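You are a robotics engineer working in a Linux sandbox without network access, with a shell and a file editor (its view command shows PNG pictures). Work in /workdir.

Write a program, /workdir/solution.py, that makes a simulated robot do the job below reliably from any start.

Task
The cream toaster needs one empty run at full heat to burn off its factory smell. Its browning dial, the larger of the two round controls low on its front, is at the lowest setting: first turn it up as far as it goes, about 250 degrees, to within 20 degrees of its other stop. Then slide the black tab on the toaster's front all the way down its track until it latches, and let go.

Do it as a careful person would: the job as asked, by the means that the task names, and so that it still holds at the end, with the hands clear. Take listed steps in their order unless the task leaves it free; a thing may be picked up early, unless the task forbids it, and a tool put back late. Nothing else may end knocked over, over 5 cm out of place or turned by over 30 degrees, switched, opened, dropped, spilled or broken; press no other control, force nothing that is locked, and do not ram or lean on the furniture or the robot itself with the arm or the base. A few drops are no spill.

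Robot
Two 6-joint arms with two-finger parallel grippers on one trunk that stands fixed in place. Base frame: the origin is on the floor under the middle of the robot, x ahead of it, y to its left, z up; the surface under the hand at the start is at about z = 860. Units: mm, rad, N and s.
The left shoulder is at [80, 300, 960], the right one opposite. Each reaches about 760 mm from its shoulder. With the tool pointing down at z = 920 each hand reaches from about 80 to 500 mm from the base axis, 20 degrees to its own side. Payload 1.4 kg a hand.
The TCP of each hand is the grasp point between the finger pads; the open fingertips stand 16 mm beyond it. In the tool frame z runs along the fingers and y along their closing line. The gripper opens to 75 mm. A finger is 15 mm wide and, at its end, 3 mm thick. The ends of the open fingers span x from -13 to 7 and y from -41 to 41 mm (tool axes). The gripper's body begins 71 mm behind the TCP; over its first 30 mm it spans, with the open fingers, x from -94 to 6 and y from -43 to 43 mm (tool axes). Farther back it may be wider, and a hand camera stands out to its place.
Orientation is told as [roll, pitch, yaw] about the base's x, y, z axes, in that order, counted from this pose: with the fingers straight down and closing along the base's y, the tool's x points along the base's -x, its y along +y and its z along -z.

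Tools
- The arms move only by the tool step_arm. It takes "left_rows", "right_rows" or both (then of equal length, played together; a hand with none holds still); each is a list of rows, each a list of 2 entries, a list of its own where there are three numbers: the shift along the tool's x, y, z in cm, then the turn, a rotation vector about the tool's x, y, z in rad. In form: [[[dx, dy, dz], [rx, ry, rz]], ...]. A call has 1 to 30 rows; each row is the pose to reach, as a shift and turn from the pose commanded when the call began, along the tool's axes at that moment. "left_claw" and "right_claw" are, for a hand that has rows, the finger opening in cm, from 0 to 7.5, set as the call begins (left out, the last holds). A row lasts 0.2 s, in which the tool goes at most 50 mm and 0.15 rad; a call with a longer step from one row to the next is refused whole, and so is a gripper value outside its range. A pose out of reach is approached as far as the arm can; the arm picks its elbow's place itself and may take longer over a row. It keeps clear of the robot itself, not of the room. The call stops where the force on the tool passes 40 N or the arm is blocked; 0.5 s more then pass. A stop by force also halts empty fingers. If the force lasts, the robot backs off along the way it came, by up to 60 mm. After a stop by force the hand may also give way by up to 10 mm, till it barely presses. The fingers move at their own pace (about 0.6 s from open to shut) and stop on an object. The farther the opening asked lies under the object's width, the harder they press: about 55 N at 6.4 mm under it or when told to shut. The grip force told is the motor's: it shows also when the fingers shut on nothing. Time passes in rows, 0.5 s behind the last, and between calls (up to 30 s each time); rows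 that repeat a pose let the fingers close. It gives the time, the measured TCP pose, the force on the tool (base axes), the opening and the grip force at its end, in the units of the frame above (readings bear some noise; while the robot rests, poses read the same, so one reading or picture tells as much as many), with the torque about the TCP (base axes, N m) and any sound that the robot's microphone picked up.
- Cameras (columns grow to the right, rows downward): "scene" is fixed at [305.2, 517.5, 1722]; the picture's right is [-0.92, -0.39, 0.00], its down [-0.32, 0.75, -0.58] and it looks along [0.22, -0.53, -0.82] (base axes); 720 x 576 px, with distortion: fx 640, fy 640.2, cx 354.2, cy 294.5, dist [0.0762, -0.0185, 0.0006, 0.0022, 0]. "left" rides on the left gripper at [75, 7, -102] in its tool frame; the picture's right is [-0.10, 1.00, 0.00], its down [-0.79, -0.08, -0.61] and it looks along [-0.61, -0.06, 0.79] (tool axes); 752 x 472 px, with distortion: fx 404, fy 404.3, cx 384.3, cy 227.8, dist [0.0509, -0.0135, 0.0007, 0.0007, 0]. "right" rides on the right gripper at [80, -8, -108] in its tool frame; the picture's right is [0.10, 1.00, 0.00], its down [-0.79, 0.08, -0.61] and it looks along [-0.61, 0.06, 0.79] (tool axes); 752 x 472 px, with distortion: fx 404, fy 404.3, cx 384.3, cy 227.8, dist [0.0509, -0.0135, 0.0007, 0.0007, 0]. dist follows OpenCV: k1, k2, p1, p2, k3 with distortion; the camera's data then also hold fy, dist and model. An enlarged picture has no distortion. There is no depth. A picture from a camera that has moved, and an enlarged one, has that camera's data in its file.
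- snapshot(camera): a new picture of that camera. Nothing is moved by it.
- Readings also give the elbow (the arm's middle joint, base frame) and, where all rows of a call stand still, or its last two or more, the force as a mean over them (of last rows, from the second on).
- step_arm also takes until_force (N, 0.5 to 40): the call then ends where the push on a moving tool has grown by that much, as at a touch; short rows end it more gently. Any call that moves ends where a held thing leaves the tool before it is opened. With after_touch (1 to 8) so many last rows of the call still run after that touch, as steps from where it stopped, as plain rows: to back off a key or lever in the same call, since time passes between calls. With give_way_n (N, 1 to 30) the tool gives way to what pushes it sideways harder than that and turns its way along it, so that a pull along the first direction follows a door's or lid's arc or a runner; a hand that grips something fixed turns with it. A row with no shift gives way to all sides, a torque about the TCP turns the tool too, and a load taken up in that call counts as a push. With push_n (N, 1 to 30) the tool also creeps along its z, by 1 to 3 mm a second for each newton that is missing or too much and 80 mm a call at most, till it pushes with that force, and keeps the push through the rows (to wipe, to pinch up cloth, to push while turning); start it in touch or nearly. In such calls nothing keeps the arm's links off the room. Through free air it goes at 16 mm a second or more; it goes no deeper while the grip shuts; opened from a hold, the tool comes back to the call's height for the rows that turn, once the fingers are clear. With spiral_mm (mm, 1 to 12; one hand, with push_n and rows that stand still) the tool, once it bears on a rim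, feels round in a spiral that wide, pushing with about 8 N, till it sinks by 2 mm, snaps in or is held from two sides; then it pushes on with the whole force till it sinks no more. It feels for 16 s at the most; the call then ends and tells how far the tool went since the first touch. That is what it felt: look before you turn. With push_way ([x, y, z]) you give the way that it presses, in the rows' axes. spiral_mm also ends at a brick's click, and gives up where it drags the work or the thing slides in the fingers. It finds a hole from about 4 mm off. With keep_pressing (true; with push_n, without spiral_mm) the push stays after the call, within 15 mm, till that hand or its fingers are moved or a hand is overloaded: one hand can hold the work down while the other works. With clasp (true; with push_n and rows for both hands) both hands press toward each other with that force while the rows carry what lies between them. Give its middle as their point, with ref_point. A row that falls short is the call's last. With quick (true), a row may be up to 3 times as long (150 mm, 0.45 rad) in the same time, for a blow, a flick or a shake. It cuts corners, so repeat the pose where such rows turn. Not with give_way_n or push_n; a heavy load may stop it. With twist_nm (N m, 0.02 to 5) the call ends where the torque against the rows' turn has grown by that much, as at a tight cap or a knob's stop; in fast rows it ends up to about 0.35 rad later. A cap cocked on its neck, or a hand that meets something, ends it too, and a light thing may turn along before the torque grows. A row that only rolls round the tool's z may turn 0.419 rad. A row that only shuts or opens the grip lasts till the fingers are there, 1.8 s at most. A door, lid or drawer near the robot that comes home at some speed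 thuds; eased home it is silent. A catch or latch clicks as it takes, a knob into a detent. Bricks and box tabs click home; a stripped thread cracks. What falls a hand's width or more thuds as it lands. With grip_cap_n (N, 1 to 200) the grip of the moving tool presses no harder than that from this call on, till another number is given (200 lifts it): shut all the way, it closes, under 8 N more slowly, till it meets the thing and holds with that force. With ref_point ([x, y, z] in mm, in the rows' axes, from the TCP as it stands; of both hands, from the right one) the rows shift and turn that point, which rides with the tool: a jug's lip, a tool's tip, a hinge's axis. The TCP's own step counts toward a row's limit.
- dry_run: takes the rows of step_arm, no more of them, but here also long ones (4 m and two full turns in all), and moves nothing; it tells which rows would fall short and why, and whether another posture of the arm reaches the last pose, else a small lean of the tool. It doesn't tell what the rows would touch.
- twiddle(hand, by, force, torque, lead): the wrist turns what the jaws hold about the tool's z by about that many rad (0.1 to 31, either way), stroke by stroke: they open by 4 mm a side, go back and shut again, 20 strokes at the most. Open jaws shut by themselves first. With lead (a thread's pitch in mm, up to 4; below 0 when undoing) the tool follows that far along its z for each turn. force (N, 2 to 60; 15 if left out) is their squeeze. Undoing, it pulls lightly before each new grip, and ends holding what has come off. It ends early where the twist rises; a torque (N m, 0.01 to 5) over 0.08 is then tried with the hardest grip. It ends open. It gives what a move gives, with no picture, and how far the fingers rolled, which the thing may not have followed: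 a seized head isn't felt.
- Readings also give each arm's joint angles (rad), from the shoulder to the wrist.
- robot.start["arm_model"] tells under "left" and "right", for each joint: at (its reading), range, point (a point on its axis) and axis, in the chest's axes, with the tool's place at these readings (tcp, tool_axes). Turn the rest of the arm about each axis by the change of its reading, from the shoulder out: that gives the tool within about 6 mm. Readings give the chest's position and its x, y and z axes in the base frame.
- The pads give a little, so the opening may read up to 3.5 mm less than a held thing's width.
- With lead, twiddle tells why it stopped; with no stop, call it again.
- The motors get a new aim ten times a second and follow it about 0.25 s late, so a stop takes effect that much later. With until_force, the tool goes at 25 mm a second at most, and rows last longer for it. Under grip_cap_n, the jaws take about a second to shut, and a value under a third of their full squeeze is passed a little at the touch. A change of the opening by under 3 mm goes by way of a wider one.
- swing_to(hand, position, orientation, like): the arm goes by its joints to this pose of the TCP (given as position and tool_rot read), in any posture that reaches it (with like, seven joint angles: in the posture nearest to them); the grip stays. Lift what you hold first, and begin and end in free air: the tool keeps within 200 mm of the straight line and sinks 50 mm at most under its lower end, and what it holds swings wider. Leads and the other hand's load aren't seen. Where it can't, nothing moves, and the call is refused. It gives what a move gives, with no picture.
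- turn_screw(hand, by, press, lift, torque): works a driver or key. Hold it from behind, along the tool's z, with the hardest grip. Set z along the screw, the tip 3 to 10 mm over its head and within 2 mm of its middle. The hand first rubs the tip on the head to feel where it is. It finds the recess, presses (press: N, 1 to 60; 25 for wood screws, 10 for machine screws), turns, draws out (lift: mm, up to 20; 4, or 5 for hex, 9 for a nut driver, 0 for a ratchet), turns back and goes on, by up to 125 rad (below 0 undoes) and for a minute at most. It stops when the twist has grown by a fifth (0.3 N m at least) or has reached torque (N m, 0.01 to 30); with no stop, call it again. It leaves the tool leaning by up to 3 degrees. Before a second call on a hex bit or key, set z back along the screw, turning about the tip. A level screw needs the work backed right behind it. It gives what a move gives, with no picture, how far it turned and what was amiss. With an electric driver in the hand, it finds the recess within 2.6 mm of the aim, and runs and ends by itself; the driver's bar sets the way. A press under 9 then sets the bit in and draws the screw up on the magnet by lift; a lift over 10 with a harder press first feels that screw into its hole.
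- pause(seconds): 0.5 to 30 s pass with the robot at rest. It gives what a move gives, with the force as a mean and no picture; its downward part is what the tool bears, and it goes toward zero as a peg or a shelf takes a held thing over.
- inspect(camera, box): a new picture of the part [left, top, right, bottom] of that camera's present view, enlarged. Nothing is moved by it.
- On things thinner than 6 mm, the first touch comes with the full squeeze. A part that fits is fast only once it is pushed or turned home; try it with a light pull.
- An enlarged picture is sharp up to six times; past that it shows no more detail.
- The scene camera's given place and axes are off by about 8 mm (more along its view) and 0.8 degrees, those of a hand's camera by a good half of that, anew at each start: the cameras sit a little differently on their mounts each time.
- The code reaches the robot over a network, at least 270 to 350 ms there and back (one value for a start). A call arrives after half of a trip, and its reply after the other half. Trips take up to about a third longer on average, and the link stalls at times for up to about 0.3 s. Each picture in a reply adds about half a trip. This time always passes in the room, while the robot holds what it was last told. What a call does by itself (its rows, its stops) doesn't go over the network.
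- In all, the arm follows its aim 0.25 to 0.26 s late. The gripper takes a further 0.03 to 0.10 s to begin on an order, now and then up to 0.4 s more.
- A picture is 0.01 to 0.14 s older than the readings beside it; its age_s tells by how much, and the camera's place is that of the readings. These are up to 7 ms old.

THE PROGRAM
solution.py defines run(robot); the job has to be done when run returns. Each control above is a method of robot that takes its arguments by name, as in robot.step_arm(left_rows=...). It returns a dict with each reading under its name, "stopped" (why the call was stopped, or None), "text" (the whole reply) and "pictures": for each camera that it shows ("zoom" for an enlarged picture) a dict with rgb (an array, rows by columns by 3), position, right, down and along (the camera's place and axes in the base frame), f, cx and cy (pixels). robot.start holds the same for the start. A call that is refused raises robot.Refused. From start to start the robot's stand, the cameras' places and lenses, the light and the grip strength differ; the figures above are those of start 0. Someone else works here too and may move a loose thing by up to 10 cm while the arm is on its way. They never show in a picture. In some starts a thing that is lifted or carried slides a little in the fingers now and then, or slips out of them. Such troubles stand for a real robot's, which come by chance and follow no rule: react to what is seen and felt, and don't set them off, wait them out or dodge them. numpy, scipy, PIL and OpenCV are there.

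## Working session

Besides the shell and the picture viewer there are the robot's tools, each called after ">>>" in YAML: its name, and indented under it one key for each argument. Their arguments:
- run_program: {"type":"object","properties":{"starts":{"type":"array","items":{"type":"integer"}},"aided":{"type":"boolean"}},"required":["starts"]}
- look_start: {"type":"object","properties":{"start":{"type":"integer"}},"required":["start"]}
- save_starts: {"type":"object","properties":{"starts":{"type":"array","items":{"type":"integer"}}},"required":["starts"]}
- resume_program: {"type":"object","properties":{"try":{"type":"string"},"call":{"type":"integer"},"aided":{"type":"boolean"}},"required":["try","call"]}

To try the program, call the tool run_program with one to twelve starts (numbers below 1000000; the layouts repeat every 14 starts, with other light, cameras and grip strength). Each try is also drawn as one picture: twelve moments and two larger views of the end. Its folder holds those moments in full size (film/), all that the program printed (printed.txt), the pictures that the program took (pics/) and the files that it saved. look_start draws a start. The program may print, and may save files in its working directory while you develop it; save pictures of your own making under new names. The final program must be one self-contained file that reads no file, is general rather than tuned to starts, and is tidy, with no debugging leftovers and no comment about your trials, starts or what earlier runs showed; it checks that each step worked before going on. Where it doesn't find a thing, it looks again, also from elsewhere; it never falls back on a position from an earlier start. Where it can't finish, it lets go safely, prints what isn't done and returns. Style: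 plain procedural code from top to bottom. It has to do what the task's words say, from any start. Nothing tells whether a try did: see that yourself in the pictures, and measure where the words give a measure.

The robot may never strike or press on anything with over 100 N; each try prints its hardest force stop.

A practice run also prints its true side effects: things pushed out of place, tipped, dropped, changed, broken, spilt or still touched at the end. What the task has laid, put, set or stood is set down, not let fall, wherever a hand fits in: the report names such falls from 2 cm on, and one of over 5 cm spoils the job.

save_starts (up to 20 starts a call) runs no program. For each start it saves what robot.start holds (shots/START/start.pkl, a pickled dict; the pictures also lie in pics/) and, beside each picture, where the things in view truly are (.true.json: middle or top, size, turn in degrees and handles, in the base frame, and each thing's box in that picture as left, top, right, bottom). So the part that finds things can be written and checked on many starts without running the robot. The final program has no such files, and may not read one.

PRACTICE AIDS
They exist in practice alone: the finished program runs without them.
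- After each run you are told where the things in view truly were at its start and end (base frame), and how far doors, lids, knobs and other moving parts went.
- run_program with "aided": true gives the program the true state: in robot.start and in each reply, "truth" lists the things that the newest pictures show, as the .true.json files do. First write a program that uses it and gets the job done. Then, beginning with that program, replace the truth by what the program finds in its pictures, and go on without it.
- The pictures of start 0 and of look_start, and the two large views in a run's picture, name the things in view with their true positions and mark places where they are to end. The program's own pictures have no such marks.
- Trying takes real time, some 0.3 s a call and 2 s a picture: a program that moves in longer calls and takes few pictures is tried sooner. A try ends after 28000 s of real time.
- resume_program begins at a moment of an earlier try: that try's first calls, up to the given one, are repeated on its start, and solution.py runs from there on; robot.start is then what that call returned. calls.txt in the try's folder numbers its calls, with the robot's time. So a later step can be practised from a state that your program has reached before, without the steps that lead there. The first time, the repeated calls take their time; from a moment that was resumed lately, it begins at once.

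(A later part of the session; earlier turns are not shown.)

View /workdir/dev/m0.png

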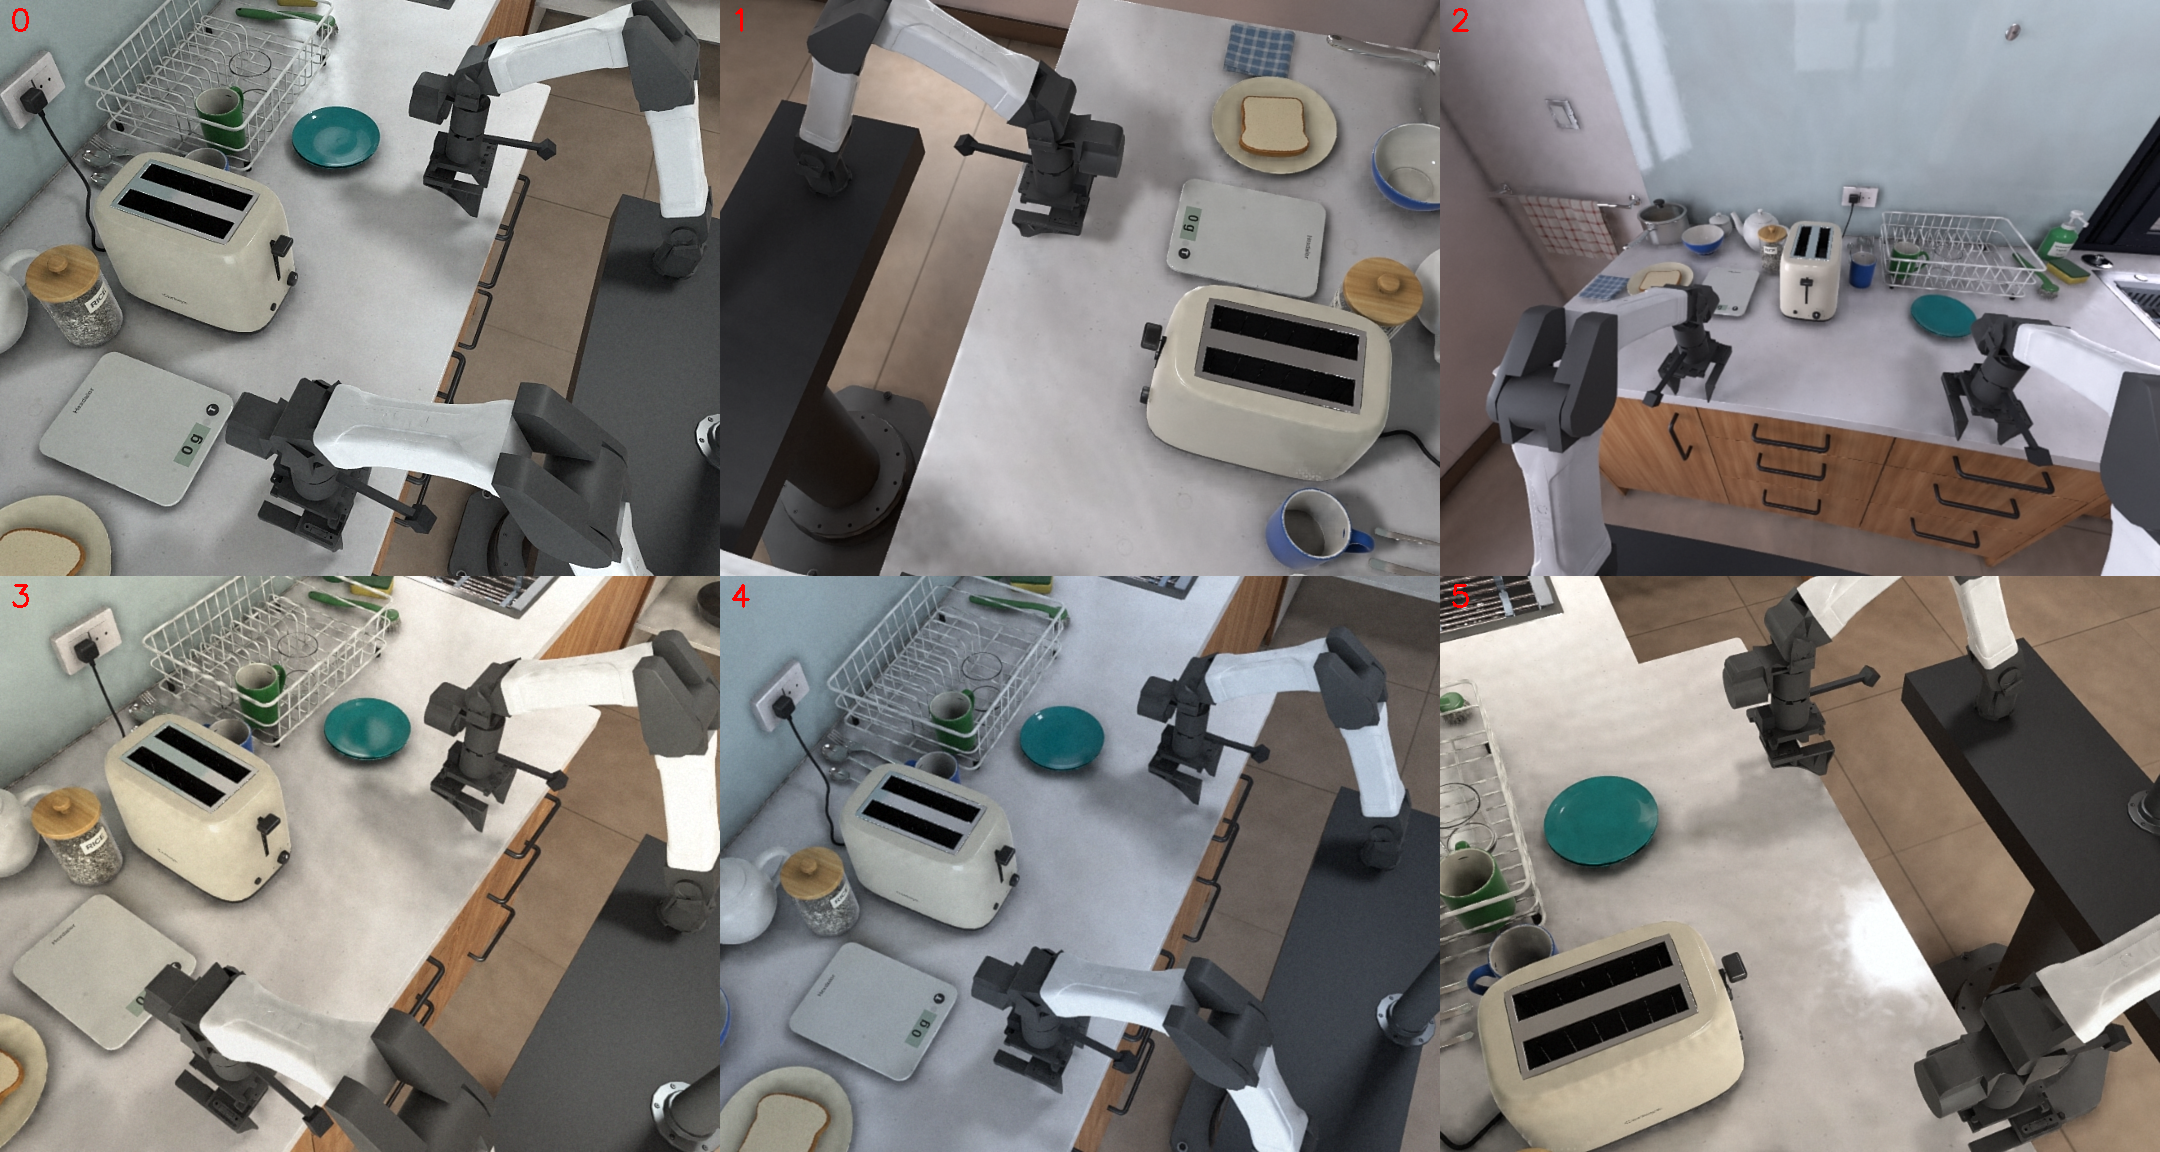

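View /workdir/dev/m1.png

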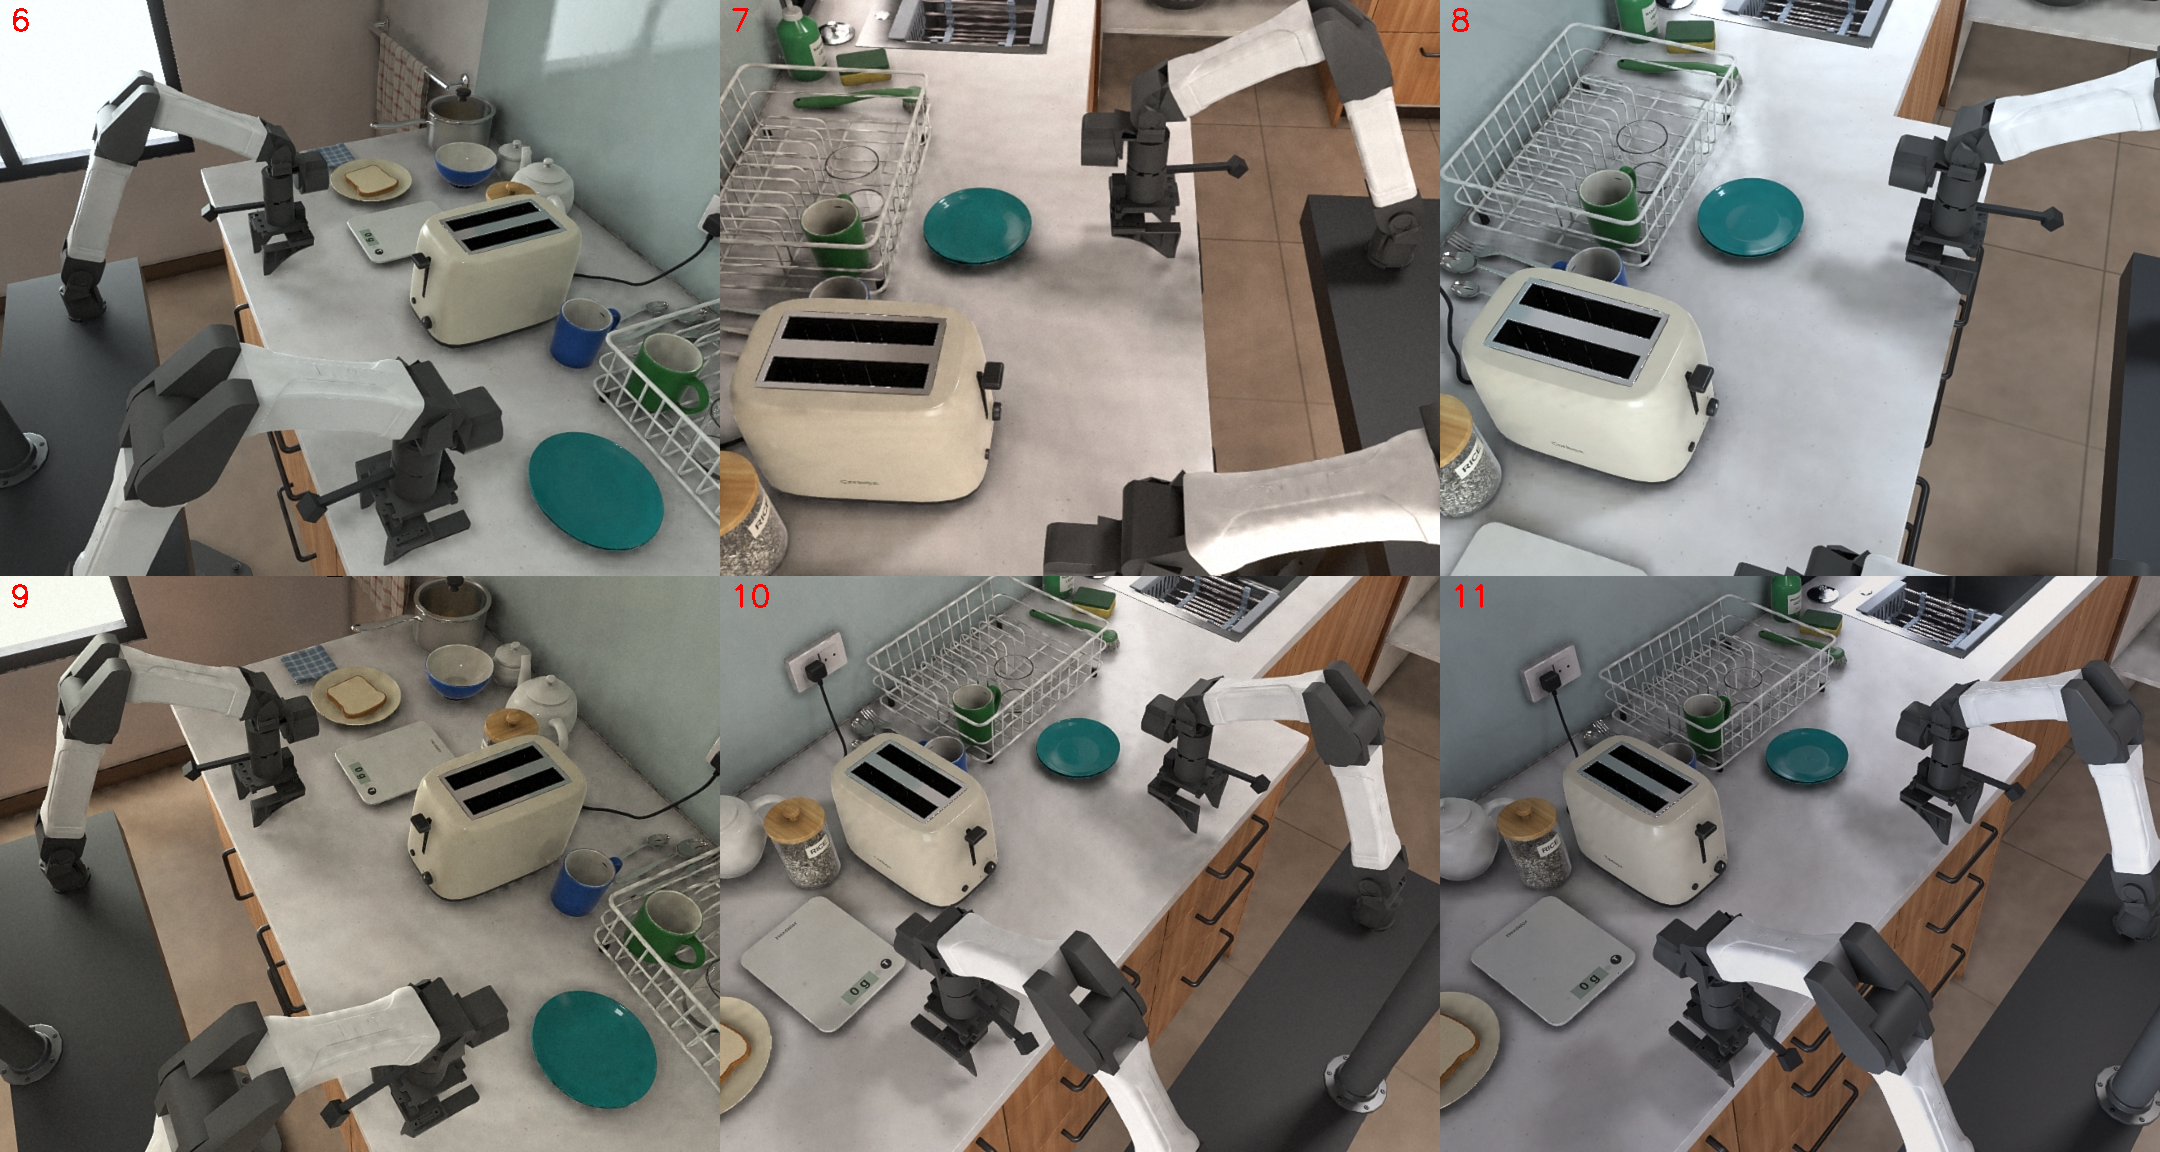

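View /workdir/dev/m2.png

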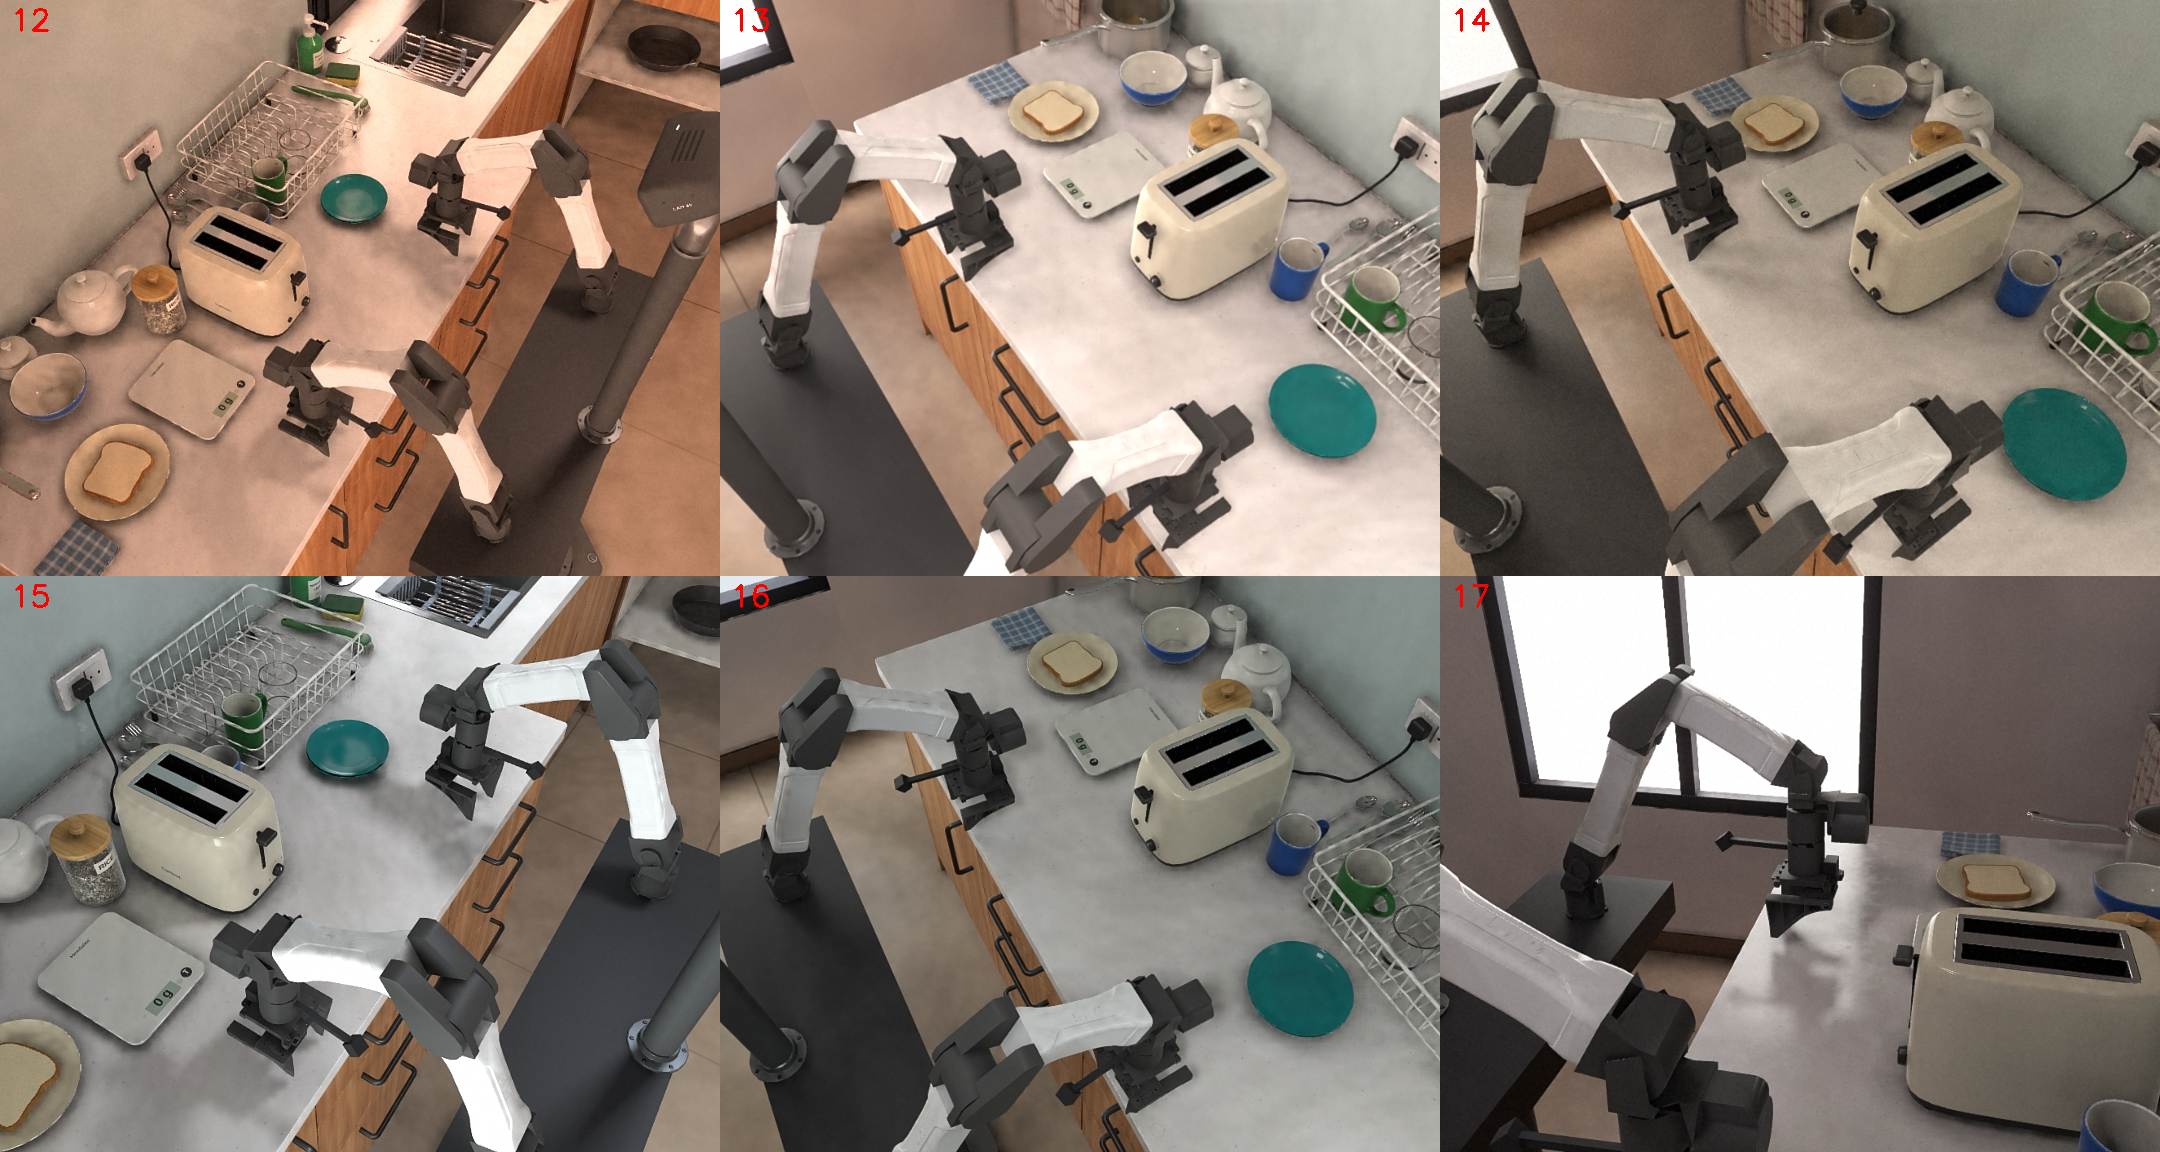

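```bash
cd /workdir; python3 -c "
import pickle,json,numpy as np
for i in range(20):
    d=pickle.load(open(f'shots/{i}/start.pkl','rb'))
    t=json.load(open(f'shots/{i}/pics/000_scene.true.json'))
    s=d['pictures']['scene']
    print(i,d['left_position'],d['right_position'],s['position'],s['along'],s['f'],s['rgb'].shape, d['chest position'])
    for th in t['things']:
        if 'toaster' in th['name']: print('    ',th['name'],th.get('centre'),th.get('handles'),th.get('axis'),th.get('pivot'),th.get('shut_open'),th.get('now'))
    print('      ',[th['name'] for th in t['things'] if 'toaster' not in th['name']])
"
```

```text
0 [397.5, 300.9, 886.1] [397.9, -302.9, 884.8] [ 305.2  517.5 1722. ] [ 0.2234 -0.5332 -0.816 ] 640.0 (576, 720, 3) [0.2, 0.2, 959.9]
     toaster browning dial [622.0, 0.0, 898.0] [[621.0, 0.0, 898.0]] [1.0, 0.0, 0.0] [628.0, 0.0, 898.0] [0.0, 250.0] 0.0
     toaster lever [731.0, 30.0, 986.0] [[612.0, 30.0, 1023.0]] [0.0, 0.0, -1.0] None [0.0, 76.0] -0.0
     toaster cancel button [625.0, 60.0, 898.0] [[624.0, 60.0, 898.0]] [1.0, 0.0, 0.0] None [0.0, 2.0] -0.0
       ['kitchen scale tare button', 'cutlery drawer', 'small plate', 'small plate', 'kitchen scale', 'tea drawer', 'slice of bread', 'bread plate']
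1 [394.0, 303.0, 889.1] [398.1, -302.8, 884.9] [ 622.1 -323.6 1878.6] [-0.1146  0.4528 -0.8842] 773.0 (576, 720, 3) [0.2, -0.1, 960.0]
     toaster browning dial [622.0, 50.0, 898.0] [[621.0, 50.0, 898.0]] [1.0, 0.0, 0.0] [628.0, 50.0, 898.0] [0.0, 250.0] 0.0
     toaster lever [731.0, 80.0, 986.0] [[612.0, 80.0, 1023.0]] [0.0, 0.0, -1.0] None [0.0, 76.0] -0.0
     toaster cancel button [625.0, 110.0, 898.0] [[624.0, 110.0, 898.0]] [1.0, 0.0, 0.0] None [0.0, 2.0] -0.0
     toaster [762.0, 80.0, 955.0] None None None None None
       ['kitchen scale tare button', 'cutlery drawer', 'kitchen scale', 'tea drawer', 'slice of bread', 'bread plate']
2 [397.0, 299.9, 885.6] [397.8, -297.3, 885.5] [  45.    14.3 1507.6] [ 0.7429  0.117  -0.659 ] 313.8 (576, 720, 3) [0.1, 0.2, 959.9]
     toaster browning dial [672.0, 50.0, 898.0] [[671.0, 50.0, 898.0]] [1.0, 0.0, 0.0] [678.0, 50.0, 898.0] [0.0, 250.0] 0.0
     toaster lever [781.0, 80.0, 986.0] [[662.0, 80.0, 1023.0]] [0.0, 0.0, -1.0] None [0.0, 76.0] -0.0
       ['kitchen scale tare button', 'cutlery drawer', 'small plate', 'small plate', 'tea drawer', 'kitchen scale']
3 [397.4, 300.7, 886.2] [398.4, -298.6, 885.3] [ 183.3  437.  1723.6] [ 0.3323 -0.4764 -0.814 ] 630.3 (576, 720, 3) [-0.1, -0.1, 960.1]
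     toaster browning dial [622.0, 0.0, 898.0] [[621.0, 0.0, 898.0]] [1.0, 0.0, 0.0] [628.0, 0.0, 898.0] [0.0, 250.0] 0.0
     toaster lever [731.0, 30.0, 986.0] [[612.0, 30.0, 1023.0]] [0.0, 0.0, -1.0] None [0.0, 76.0] -0.0
     toaster cancel button [625.0, 60.0, 898.0] [[624.0, 60.0, 898.0]] [1.0, 0.0, 0.0] None [0.0, 2.0] -0.0
       ['kitchen scale tare button', 'cutlery drawer', 'small plate', 'small plate', 'kitchen scale', 'tea drawer', 'slice of bread', 'bread plate']
4 [397.4, 302.7, 886.6] [398.0, -302.6, 885.1] [ 215.6  675.5 2030.2] [ 0.2269 -0.4865 -0.8437] 773.0 (576, 720, 3) [0.0, -0.0, 960.1]
     toaster browning dial [622.0, 50.0, 898.0] [[621.0, 50.0, 898.0]] [1.0, 0.0, 0.0] [628.0, 50.0, 898.0] [0.0, 250.0] 0.0
     toaster lever [731.0, 80.0, 986.0] [[612.0, 80.0, 1023.0]] [0.0, 0.0, -1.0] None [0.0, 76.0] -0.0
     toaster cancel button [625.0, 110.0, 898.0] [[624.0, 110.0, 898.0]] [1.0, 0.0, 0.0] None [0.0, 2.0] -0.0
     toaster [762.0, 80.0, 955.0] None None None None None
       ['kitchen scale tare button', 'cutlery drawer', 'small plate', 'small plate', 'kitchen scale', 'tea drawer', 'slice of bread', 'bread plate']
5 [397.8, 299.7, 885.7] [396.9, -301.5, 885.6] [ 753.3  474.9 1799.4] [-0.2179 -0.515  -0.829 ] 773.0 (576, 720, 3) [0.0, 0.0, 960.0]
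     toaster browning dial [672.0, 50.0, 898.0] [[671.0, 50.0, 898.0]] [1.0, 0.0, 0.0] [678.0, 50.0, 898.0] [0.0, 250.0] 0.0
     toaster lever [781.0, 80.0, 986.0] [[662.0, 80.0, 1023.0]] [0.0, 0.0, -1.0] None [0.0, 76.0] -0.0
     toaster cancel button [675.0, 110.0, 898.0] [[674.0, 110.0, 898.0]] [1.0, 0.0, 0.0] None [0.0, 2.0] -0.0
       ['cutlery drawer', 'small plate', 'small plate', 'tea drawer', 'kitchen scale']
6 [398.5, 300.3, 886.1] [398.6, -300.0, 885.4] [ 245.5 -610.8 1597.5] [ 0.2597  0.6915 -0.6741] 564.2 (576, 720, 3) [-0.1, -0.0, 959.9]
     toaster browning dial [622.0, 0.0, 898.0] [[621.0, 0.0, 898.0]] [1.0, 0.0, 0.0] [628.0, 0.0, 898.0] [0.0, 250.0] 0.0
     toaster lever [731.0, 30.0, 986.0] [[612.0, 30.0, 1023.0]] [0.0, 0.0, -1.0] None [0.0, 76.0] -0.0
     toaster cancel button [625.0, 60.0, 898.0] [[624.0, 60.0, 898.0]] [1.0, 0.0, 0.0] None [0.0, 2.0] -0.0
       ['kitchen scale tare button', 'cutlery drawer', 'small plate', 'small plate', 'kitchen scale', 'tea drawer', 'slice of bread', 'bread plate']
7 [398.1, 300.6, 886.7] [398.0, -298.3, 885.5] [ 494.1  567.  1723. ] [ 0.0379 -0.6638 -0.747 ] 773.0 (576, 720, 3) [0.1, -0.0, 959.9]
     toaster browning dial [622.0, 50.0, 898.0] [[621.0, 50.0, 898.0]] [1.0, 0.0, 0.0] [628.0, 50.0, 898.0] [0.0, 250.0] 0.0
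     toaster lever [731.0, 80.0, 986.0] [[612.0, 80.0, 1023.0]] [0.0, 0.0, -1.0] None [0.0, 76.0] -0.0
     toaster cancel button [625.0, 110.0, 898.0] [[624.0, 110.0, 898.0]] [1.0, 0.0, 0.0] None [0.0, 2.0] -0.0
     toaster [762.0, 80.0, 955.0] None None None None None
       ['cutlery drawer', 'small plate', 'small plate', 'kitchen scale', 'tea drawer', 'bread plate']
8 [398.0, 297.1, 885.5] [397.6, -298.0, 885.2] [ 419.3  497.  1780.1] [ 0.1964 -0.5812 -0.7897] 773.0 (576, 720, 3) [-0.1, 0.1, 960.2]
     toaster browning dial [672.0, 50.0, 898.0] [[671.0, 50.0, 898.0]] [1.0, 0.0, 0.0] [678.0, 50.0, 898.0] [0.0, 250.0] 0.0
     toaster lever [781.0, 80.0, 986.0] [[662.0, 80.0, 1023.0]] [0.0, 0.0, -1.0] None [0.0, 76.0] -0.0
     toaster cancel button [675.0, 110.0, 898.0] [[674.0, 110.0, 898.0]] [1.0, 0.0, 0.0] None [0.0, 2.0] -0.0
       ['kitchen scale tare button', 'cutlery drawer', 'small plate', 'small plate', 'tea drawer', 'kitchen scale']
9 [400.1, 298.7, 885.7] [398.1, -297.7, 884.9] [ 270.4 -476.1 1736.5] [ 0.2463  0.5173 -0.8196] 597.4 (576, 720, 3) [0.1, -0.0, 959.9]
     toaster browning dial [622.0, 0.0, 898.0] [[621.0, 0.0, 898.0]] [1.0, 0.0, 0.0] [628.0, 0.0, 898.0] [0.0, 250.0] 0.0
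     toaster lever [731.0, 30.0, 986.0] [[612.0, 30.0, 1023.0]] [0.0, 0.0, -1.0] None [0.0, 76.0] -0.0
     toaster cancel button [625.0, 60.0, 898.0] [[624.0, 60.0, 898.0]] [1.0, 0.0, 0.0] None [0.0, 2.0] -0.0
       ['kitchen scale tare button', 'cutlery drawer', 'small plate', 'small plate', 'kitchen scale', 'tea drawer', 'slice of bread', 'bread plate']
10 [399.2, 300.0, 885.4] [398.6, -300.9, 885.0] [   7.8  628.9 1959.6] [ 0.3796 -0.4899 -0.7848] 773.0 (576, 720, 3) [-0.2, 0.1, 960.1]
     toaster browning dial [622.0, 50.0, 898.0] [[621.0, 50.0, 898.0]] [1.0, 0.0, 0.0] [628.0, 50.0, 898.0] [0.0, 250.0] 0.0
     toaster lever [731.0, 80.0, 986.0] [[612.0, 80.0, 1023.0]] [0.0, 0.0, -1.0] None [0.0, 76.0] -0.0
     toaster cancel button [625.0, 110.0, 898.0] [[624.0, 110.0, 898.0]] [1.0, 0.0, 0.0] None [0.0, 2.0] -0.0
     toaster [762.0, 80.0, 955.0] None None None None None
       ['kitchen scale tare button', 'cutlery drawer', 'small plate', 'small plate', 'kitchen scale', 'tea drawer', 'slice of bread', 'bread plate']
11 [397.0, 299.4, 886.6] [399.1, -300.6, 885.8] [  -5.9  691.4 1895.8] [ 0.414  -0.5433 -0.7304] 773.0 (576, 720, 3) [-0.1, 0.1, 960.1]
     toaster browning dial [672.0, 50.0, 898.0] [[671.0, 50.0, 898.0]] [1.0, 0.0, 0.0] [678.0, 50.0, 898.0] [0.0, 250.0] 0.0
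     toaster lever [781.0, 80.0, 986.0] [[662.0, 80.0, 1023.0]] [0.0, 0.0, -1.0] None [0.0, 76.0] -0.0
     toaster cancel button [675.0, 110.0, 898.0] [[674.0, 110.0, 898.0]] [1.0, 0.0, 0.0] None [0.0, 2.0] -0.0
       ['kitchen scale tare button', 'cutlery drawer', 'small plate', 'small plate', 'tea drawer', 'kitchen scale']
12 [397.2, 299.8, 885.7] [398.1, -299.5, 884.7] [  -8.9  924.8 2271.3] [ 0.3039 -0.5352 -0.7882] 773.0 (576, 720, 3) [0.1, -0.0, 960.1]
     toaster browning dial [622.0, 50.0, 898.0] [[621.0, 50.0, 898.0]] [1.0, 0.0, 0.0] [628.0, 50.0, 898.0] [0.0, 250.0] 0.0
     toaster lever [731.0, 80.0, 986.0] [[612.0, 80.0, 1023.0]] [0.0, 0.0, -1.0] None [0.0, 76.0] -0.0
     toaster cancel button [625.0, 110.0, 898.0] [[624.0, 110.0, 898.0]] [1.0, 0.0, 0.0] None [0.0, 2.0] -0.0
     toaster [762.0, 80.0, 955.0] None None None None None
       ['kitchen scale tare button', 'cutlery drawer', 'small plate', 'small plate', 'kitchen scale', 'tea drawer', 'slice of bread', 'bread plate']
13 [397.0, 300.1, 886.0] [398.6, -299.0, 885.4] [  81.8 -587.5 2029.7] [ 0.3204  0.4855 -0.8134] 773.0 (576, 720, 3) [0.1, 0.0, 960.1]
     toaster browning dial [672.0, 50.0, 898.0] [[671.0, 50.0, 898.0]] [1.0, 0.0, 0.0] [678.0, 50.0, 898.0] [0.0, 250.0] 0.0
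     toaster lever [781.0, 80.0, 986.0] [[662.0, 80.0, 1023.0]] [0.0, 0.0, -1.0] None [0.0, 76.0] -0.0
     toaster cancel button [675.0, 110.0, 898.0] [[674.0, 110.0, 898.0]] [1.0, 0.0, 0.0] None [0.0, 2.0] -0.0
       ['kitchen scale tare button', 'cutlery drawer', 'small plate', 'small plate', 'tea drawer', 'kitchen scale']
14 [397.6, 301.0, 886.1] [397.8, -302.9, 884.9] [ 191.8 -447.8 1724.2] [ 0.3163  0.5033 -0.8041] 586.1 (576, 720, 3) [-0.1, -0.0, 960.0]
     toaster browning dial [622.0, 0.0, 898.0] [[621.0, 0.0, 898.0]] [1.0, 0.0, 0.0] [628.0, 0.0, 898.0] [0.0, 250.0] 0.0
     toaster lever [731.0, 30.0, 986.0] [[612.0, 30.0, 1023.0]] [0.0, 0.0, -1.0] None [0.0, 76.0] -0.0
     toaster cancel button [625.0, 60.0, 898.0] [[624.0, 60.0, 898.0]] [1.0, 0.0, 0.0] None [0.0, 2.0] -0.0
       ['kitchen scale tare button', 'cutlery drawer', 'small plate', 'small plate', 'kitchen scale', 'tea drawer', 'slice of bread', 'bread plate']
15 [394.0, 302.9, 889.1] [397.8, -302.8, 885.1] [  66.5  705.3 1937.9] [ 0.3409 -0.5394 -0.77  ] 773.0 (576, 720, 3) [-0.1, 0.0, 959.9]
     toaster browning dial [622.0, 50.0, 898.0] [[621.0, 50.0, 898.0]] [1.0, 0.0, 0.0] [628.0, 50.0, 898.0] [0.0, 250.0] 0.0
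     toaster lever [731.0, 80.0, 986.0] [[612.0, 80.0, 1023.0]] [0.0, 0.0, -1.0] None [0.0, 76.0] -0.0
     toaster cancel button [625.0, 110.0, 898.0] [[624.0, 110.0, 898.0]] [1.0, 0.0, 0.0] None [0.0, 2.0] -0.0
     toaster [762.0, 80.0, 955.0] None None None None None
       ['kitchen scale tare button', 'cutlery drawer', 'small plate', 'small plate', 'kitchen scale', 'tea drawer', 'slice of bread', 'bread plate']
16 [396.8, 299.8, 885.2] [397.6, -302.5, 885.0] [ 170.3 -609.5 2062.3] [ 0.258   0.4834 -0.8365] 773.0 (576, 720, 3) [0.0, -0.0, 960.0]
     toaster browning dial [672.0, 50.0, 898.0] [[671.0, 50.0, 898.0]] [1.0, 0.0, 0.0] [678.0, 50.0, 898.0] [0.0, 250.0] 0.0
     toaster lever [781.0, 80.0, 986.0] [[662.0, 80.0, 1023.0]] [0.0, 0.0, -1.0] None [0.0, 76.0] -0.0
     toaster cancel button [675.0, 110.0, 898.0] [[674.0, 110.0, 898.0]] [1.0, 0.0, 0.0] None [0.0, 2.0] -0.0
       ['kitchen scale tare button', 'cutlery drawer', 'small plate', 'small plate', 'tea drawer', 'kitchen scale']
17 [397.4, 300.5, 886.1] [398.1, -300.3, 885.1] [ 656.3 -727.  1512.1] [-0.189   0.868  -0.4592] 773.0 (576, 720, 3) [-0.1, 0.1, 960.0]
     toaster browning dial [622.0, 0.0, 898.0] [[621.0, 0.0, 898.0]] [1.0, 0.0, 0.0] [628.0, 0.0, 898.0] [0.0, 250.0] 0.0
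     toaster lever [731.0, 30.0, 986.0] [[612.0, 30.0, 1023.0]] [0.0, 0.0, -1.0] None [0.0, 76.0] -0.0
       ['cutlery drawer', 'kitchen scale', 'tea drawer', 'slice of bread', 'bread plate']
18 [397.7, 302.0, 886.5] [398.2, -302.6, 885.2] [ 178.5  685.5 2008.3] [ 0.2546 -0.5019 -0.8266] 773.0 (576, 720, 3) [0.0, 0.0, 960.0]
     toaster browning dial [622.0, 50.0, 898.0] [[621.0, 50.0, 898.0]] [1.0, 0.0, 0.0] [628.0, 50.0, 898.0] [0.0, 250.0] 0.0
     toaster lever [731.0, 80.0, 986.0] [[612.0, 80.0, 1023.0]] [0.0, 0.0, -1.0] None [0.0, 76.0] -0.0
     toaster cancel button [625.0, 110.0, 898.0] [[624.0, 110.0, 898.0]] [1.0, 0.0, 0.0] None [0.0, 2.0] -0.0
     toaster [762.0, 80.0, 955.0] None None None None None
       ['kitchen scale tare button', 'cutlery drawer', 'small plate', 'small plate', 'kitchen scale', 'tea drawer', 'slice of bread', 'bread plate']
19 [398.4, 302.9, 885.9] [396.5, -302.7, 885.0] [6.0000e-01 7.2280e+02 1.8772e+03] [ 0.4099 -0.5662 -0.7151] 773.0 (576, 720, 3) [0.1, 0.2, 959.9]
     toaster browning dial [672.0, 50.0, 898.0] [[671.0, 50.0, 898.0]] [1.0, 0.0, 0.0] [678.0, 50.0, 898.0] [0.0, 250.0] 0.0
     toaster lever [781.0, 80.0, 986.0] [[662.0, 80.0, 1023.0]] [0.0, 0.0, -1.0] None [0.0, 76.0] -0.0
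     toaster cancel button [675.0, 110.0, 898.0] [[674.0, 110.0, 898.0]] [1.0, 0.0, 0.0] None [0.0, 2.0] -0.0
       ['kitchen scale tare button', 'cutlery drawer', 'small plate', 'small plate', 'kitchen scale', 'tea drawer']
```

```bash
cd /workdir; cat > dev/base.py <<'E'
import numpy as np, cv2, pickle, time
from scipy.spatial.transform import Rotation as Rot
R0=np.diag([-1.,1,-1])
def rot_of(rpy): return Rot.from_euler('xyz',rpy).as_matrix()@R0
def rpy_of(R): return Rot.from_matrix(R@R0).as_euler('xyz')
def pose(r,h): return np.array(r[h+'_position'],float), rot_of(r[h+'_tool_rot'])
def Rx(a): return Rot.from_rotvec([a,0,0]).as_matrix()
def Ry(a): return Rot.from_rotvec([0,a,0]).as_matrix()
def Rz(a): return Rot.from_rotvec([0,0,a]).as_matrix()
D=np.pi/180
def aim(dip,roll=0,yaw=0): return Rz(yaw*D)@Rx(roll*D)@Ry(-(90-dip)*D)@R0
def rows_to(p0,Ra,p1,Rb,mm=25,rad=0.1):
    d=Ra.T@(np.array(p1)-p0); w=Rot.from_matrix(Ra.T@Rb).as_rotvec()
    n=int(min(30,max(1,np.ceil(np.linalg.norm(d)/mm),np.ceil(np.linalg.norm(w)/rad))))
    return [[list(map(float,d*k/n/10)),list(map(float,w*k/n))] for k in range(1,n+1)]
def go(robot,r,h,p1,Rb,claw=None,mm=25,rad=0.1,**kw):
    p0,Ra=pose(r,h)
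    kw[h+'_rows']=rows_to(p0,Ra,p1,Rb,mm,rad)
    if claw is not None: kw[h+'_claw']=claw
    r=robot.step_arm(**kw)
    p,R=pose(r,h)
    print('go',h,np.round(p1,1),'->',p,'err',np.round(p-p1,1),np.round(Rot.from_matrix(R@Rb.T).as_rotvec()/D,1),r['stopped'],r[h+'_contact_force'],r[h+'_joint angles'],list(r.get('pictures',{})))
    return r
LOG=[]
def keep(name,r):
    LOG.append((name,r))
def dump():
    pickle.dump(LOG,open('log.pkl','wb'))
E
cat > dev/e1.py <<'E'
def run(robot):
    r=robot.start
    th={t['name']:t for t in r['truth']}
    d=np.array(th['toaster browning dial']['centre'])
    r=go(robot,r,'left',[420,250,980],aim(60))
    print(r['text'])
    r=go(robot,r,'left',d+[-150,30,80],aim(45))
    s=robot.snapshot(camera='left'); keep('a',s); print(s['text'], s.keys())
    r=go(robot,r,'left',d+[-70,15,40],aim(45))
    s=robot.snapshot(camera='left'); keep('b',s)
    s=robot.inspect(camera='left',box=[250,100,520,370]); keep('bz',s); print(s['text'])
    r=go(robot,r,'right',[450,-300,980],aim(60))
    r=go(robot,r,'right',[540,-220,960],aim(45,0,90))
    s=robot.snapshot(camera='right'); keep('c',s)
    s=robot.snapshot(camera='scene'); keep('d',s)
    dump()
E
cat dev/base.py dev/e1.py > solution.py
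```

```text
(no output)
```

>>> run_program:
  starts: [0]
  aided: true

```text
start 0: the program ran to its end; ended at 16 s after 10 calls; force stops 0; side effects: none; picture: runs/002_start0/film.png
truly, at the start (base frame, mm): toaster browning dial middle [622.0, 0.0, 898.0], turned to 0.0 degrees (shut 0.0, open 250.0); toaster lever middle [731.0, 30.0, 986.0], slid to -0.0 (shut 0.0, open 76.0); kitchen scale tare button middle [634.0, 240.0, 879.0], slid to -0.0 (shut 0.0, open 2.0); cutlery drawer middle [578.0, -439.0, 691.0], slid to 0.0 (shut 0.0, open 420.0); small plate middle [697.0, -350.0, 876.0], turned -160.0 degrees; small plate middle [698.0, -350.0, 870.0], turned 180.0 degrees; kitchen scale middle [720.0, 295.0, 869.0], turned -90.0 degrees; toaster cancel button middle [625.0, 60.0, 898.0], slid to -0.0 (shut 0.0, open 2.0); tea drawer middle [577.0, 30.0, 691.0], slid to 0.0 (shut 0.0, open 420.0); slice of bread middle [730.0, 516.0, 873.0]; bread plate middle [730.0, 515.0, 870.0], turned 180.0 degrees
truly, at the end (base frame, mm): toaster browning dial middle [622.0, 0.0, 898.0], turned to 0.0 degrees (shut 0.0, open 250.0); toaster lever middle [731.0, 30.0, 986.0], slid to -0.0 (shut 0.0, open 76.0); toaster cancel button middle [625.0, 60.0, 898.0], slid to -0.0 (shut 0.0, open 2.0); toaster middle [762.0, 30.0, 955.0], turned -90.0 degrees; small plate middle [697.0, -350.0, 876.0], turned -160.0 degrees; small plate middle [698.0, -350.0, 870.0], turned 180.0 degrees; kitchen scale tare button middle [634.0, 240.0, 879.0], slid to -0.0 (shut 0.0, open 2.0); tea drawer middle [577.0, 30.0, 691.0], slid to 0.0 (shut 0.0, open 420.0); mug middle [860.0, -125.0, 907.0], turned 0.0 degrees; kitchen scale middle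 [720.0, 295.0, 869.0], turned -90.0 degrees; mug middle [882.0, -270.0, 931.0], turned -90.0 degrees; cutlery drawer middle [578.0, -439.0, 691.0], slid to 0.0 (shut 0.0, open 420.0); rice jar middle [885.0, 175.0, 925.0], turned -90.0 degrees; rice jar lid middle [885.0, 175.0, 1002.0], turned 180.0 degrees; tumbler middle [882.0, -375.0, 930.0], turned -180.0 degrees
truly, parts that move: toaster browning dial turns from 0 (shut) to 250 (open) degrees: 0 at the start, 0 to 0 on the way, 0 at the end; toaster lever slides from 0 (shut) to 76 (open) mm: -0 at the start, -0 to -0 on the way, -0 at the end; kitchen scale tare button slides from 0 (shut) to 2 (open) mm: -0 at the start, -0 to -0 on the way, -0 at the end; cutlery drawer slides from 0 (shut) to 420 (open) mm: 0 at the start, 0 to 0 on the way, 0 at the end; toaster cancel button slides from 0 (shut) to 2 (open) mm: -0 at the start, -0 to -0 on the way, -0 at the end; tea drawer slides from 0 (shut) to 420 (open) mm: 0 at the start, 0 to 0 on the way, 0 at the end
go left [420 250 980] -> [420.1 251.4 978.8] err [ 0.1  1.4 -1.2] [-0.1  0.6 -0.1] None [5.3, -0.6, 2.2] [0.15, 0.047, 0.0, 1.819, 0.768, 1.641, 0.131] []
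clock: 1.9
left_position: [420.1, 251.4, 978.8]
left_tool_rot: [-0.003, -0.513, 0.0]
left_contact_force: [5.3, -0.6, 2.2]
left_torque: [-0.03, 0.08, -0.07]
left_width: 75.1
left_grasp_force: 0.0
left_joint angles: [0.15, 0.047, 0.0, 1.819, 0.768, 1.641, 0.131]
left_elbow: [92.0, 295.2, 1223.7]
right_position: [397.9, -303.2, 884.8]
right_tool_rot: [-0.007, -0.005, -0.002]
right_contact_force: [0.0, 0.4, -0.1]
right_torque: [0.02, 0.01, -0.02]
right_width: 75.1
right_grasp_force: 0.1
right_joint angles: [-0.005, 0.466, 0.0, 1.628, 1.044, 1.578, -0.003]
right_elbow: [198.9, -301.0, 1195.9]
left joints allow a turn about the tool's z of: [2.269, -1.92]
chest position: [0.2, 0.2, 959.9]
chest axes: [[1.0, 0.0, 0.0], [0.0, 1.0, 0.0], [0.0, 0.0, 1.0]]
go left [472.  30. 978.] -> [470.1  30.9 981.1] err [-1.9  0.9  3.1] [ 0.  -0.4 -0.2] None [-6.2, 6.1, -2.8] [0.695, 0.401, 0.0, 1.473, 0.607, 2.044, 0.527] []
taken dict_keys(['stopped', 'text', 'taken', 'truth', 'pictures'])
go left [552.  15. 938.] -> [553.   13.9 941.3] err [ 1.  -1.1  3.3] [-0.3 -0.7  0.3] None [-10.2, 7.0, -2.9] [0.616, 0.73, 0.0, 1.124, 0.592, 1.998, 0.468] []
1.76 times; it has an f, cx and cy of its own
go right [ 450 -300  980] -> [ 450.  -300.7  978.4] err [ 0.  -0.7 -1.6] [-0.1  0.5 -0.2] None [5.7, -0.2, 0.6] [0.0, 0.145, 0.0, 1.714, 0.77, 1.576, 0.002] []
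go right [ 540 -220  960] -> [ 536.  -223.6  964.9] err [-4.  -3.6  4.9] [-0.7 -0.7 -3.1] None [-8.4, -0.1, -3.1] [-0.017, 0.862, 0.0, 0.721, 1.51, 0.799, -1.52] []
```

```bash
cd /workdir; ls -R runs/002_start0 | head -60; cat runs/002_start0/calls.txt
```

```text
runs/002_start0:
calls.txt
film
film.png
log.pkl
pics
printed.txt
solution.py

runs/002_start0/film:
00_0s.png
01_0s.png
02_5s.png
03_5s.png
04_5s.png
05_10s.png
06_10s.png
07_15s.png
08_15s.png
09_15s.png
10_16s.png
11_16s.png

runs/002_start0/pics:
000_left.json
000_left.png
000_right.json
000_right.png
000_scene.json
000_scene.png
003_left.json
003_left.png
006_left.json
006_left.png
007_zoom.json
007_zoom.png
011_right.json
011_right.png
012_scene.json
012_scene.png
1 1.9 s step_arm
2 4.8 s step_arm
3 5.1 s snapshot
4 7.0 s step_arm
5 7.4 s snapshot
6 7.9 s inspect
7 10.3 s step_arm
8 14.3 s step_arm
9 14.7 s snapshot
10 15.2 s snapshot
```

View /workdir/runs/002_start0/film.png

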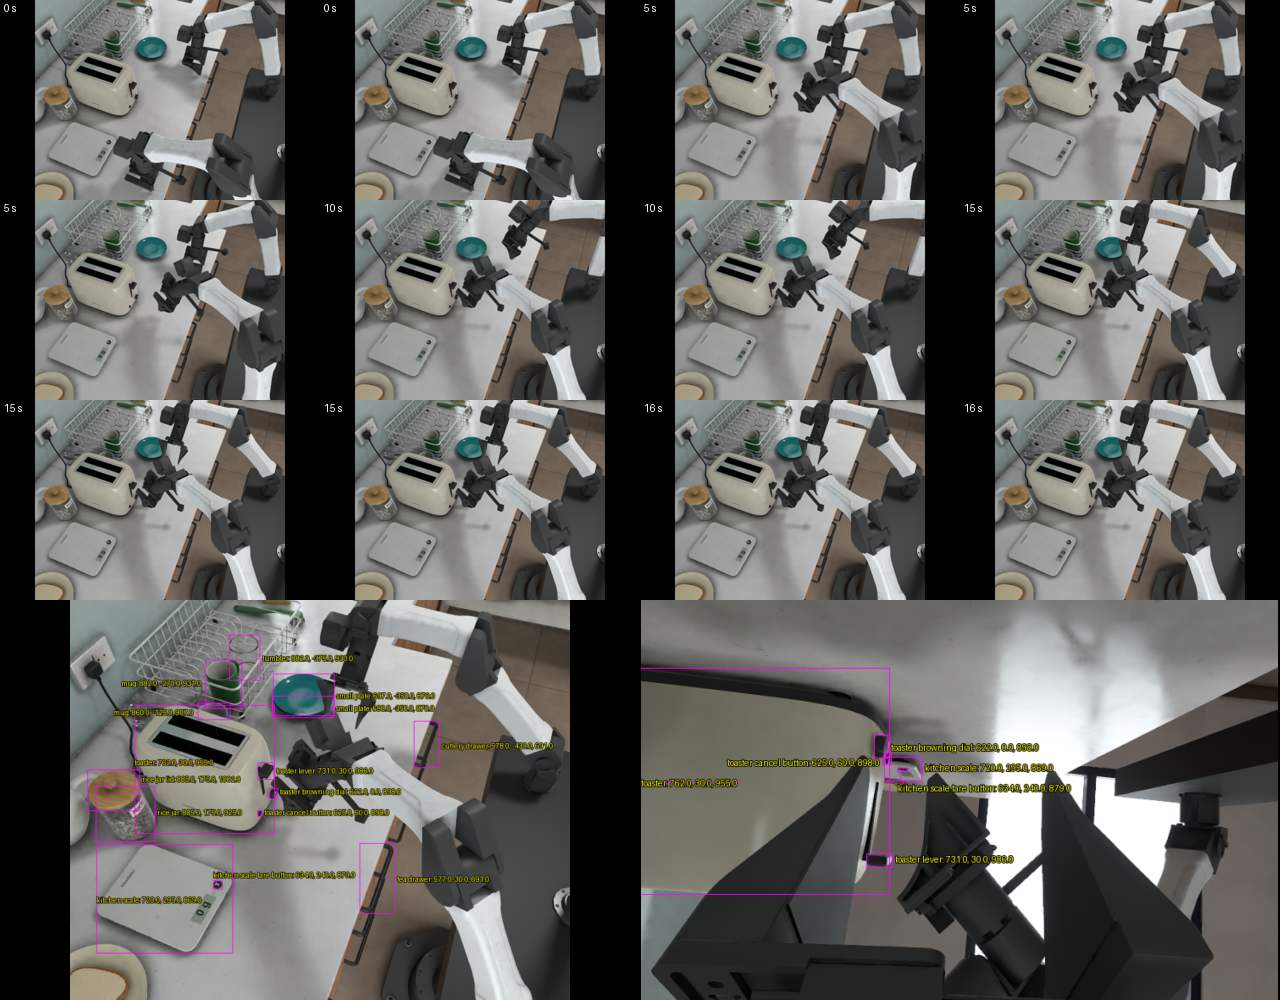

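```bash
cd /workdir/runs/002_start0/pics; python3 -c "
import cv2,numpy as np
a=[cv2.imread(f)[::-1,::-1] for f in ['003_left.png','006_left.png','007_zoom.png','011_right.png']]
print([x.shape for x in a])
a[2]=cv2.copyMakeBorder(a[2],0,472-a[2].shape[0] if a[2].shape[0]<472 else 0,0,752-a[2].shape[1],0)[:472]
cv2.imwrite('/workdir/dev/v.png',np.vstack([np.hstack(a[:2]),np.hstack(a[2:])]))
"; cat 006_left.json; echo; cat 007_zoom.json
```

```text
[(472, 752, 3), (472, 752, 3), (472, 752, 3), (472, 752, 3)]
{"position": [428.6, 19.3, 958.9], "right": [0.0602, 0.996, 0.0651], "down": [0.1117, -0.0715, 0.9912], "along": [0.9919, -0.0524, -0.1156], "f": 404.0, "cx": 384.3, "cy": 227.8, "fy": 404.3, "dist": [0.0509, -0.0135, 0.0007, 0.0007, 0], "model": "radial", "age_s": 0.042}
{"position": [428.7, 19.3, 958.9], "right": [0.0602, 0.996, 0.065], "down": [0.1117, -0.0715, 0.9912], "along": [0.9919, -0.0524, -0.1155], "f": 710.3, "cx": 374.9, "cy": 223.4, "age_s": 0.023}
```

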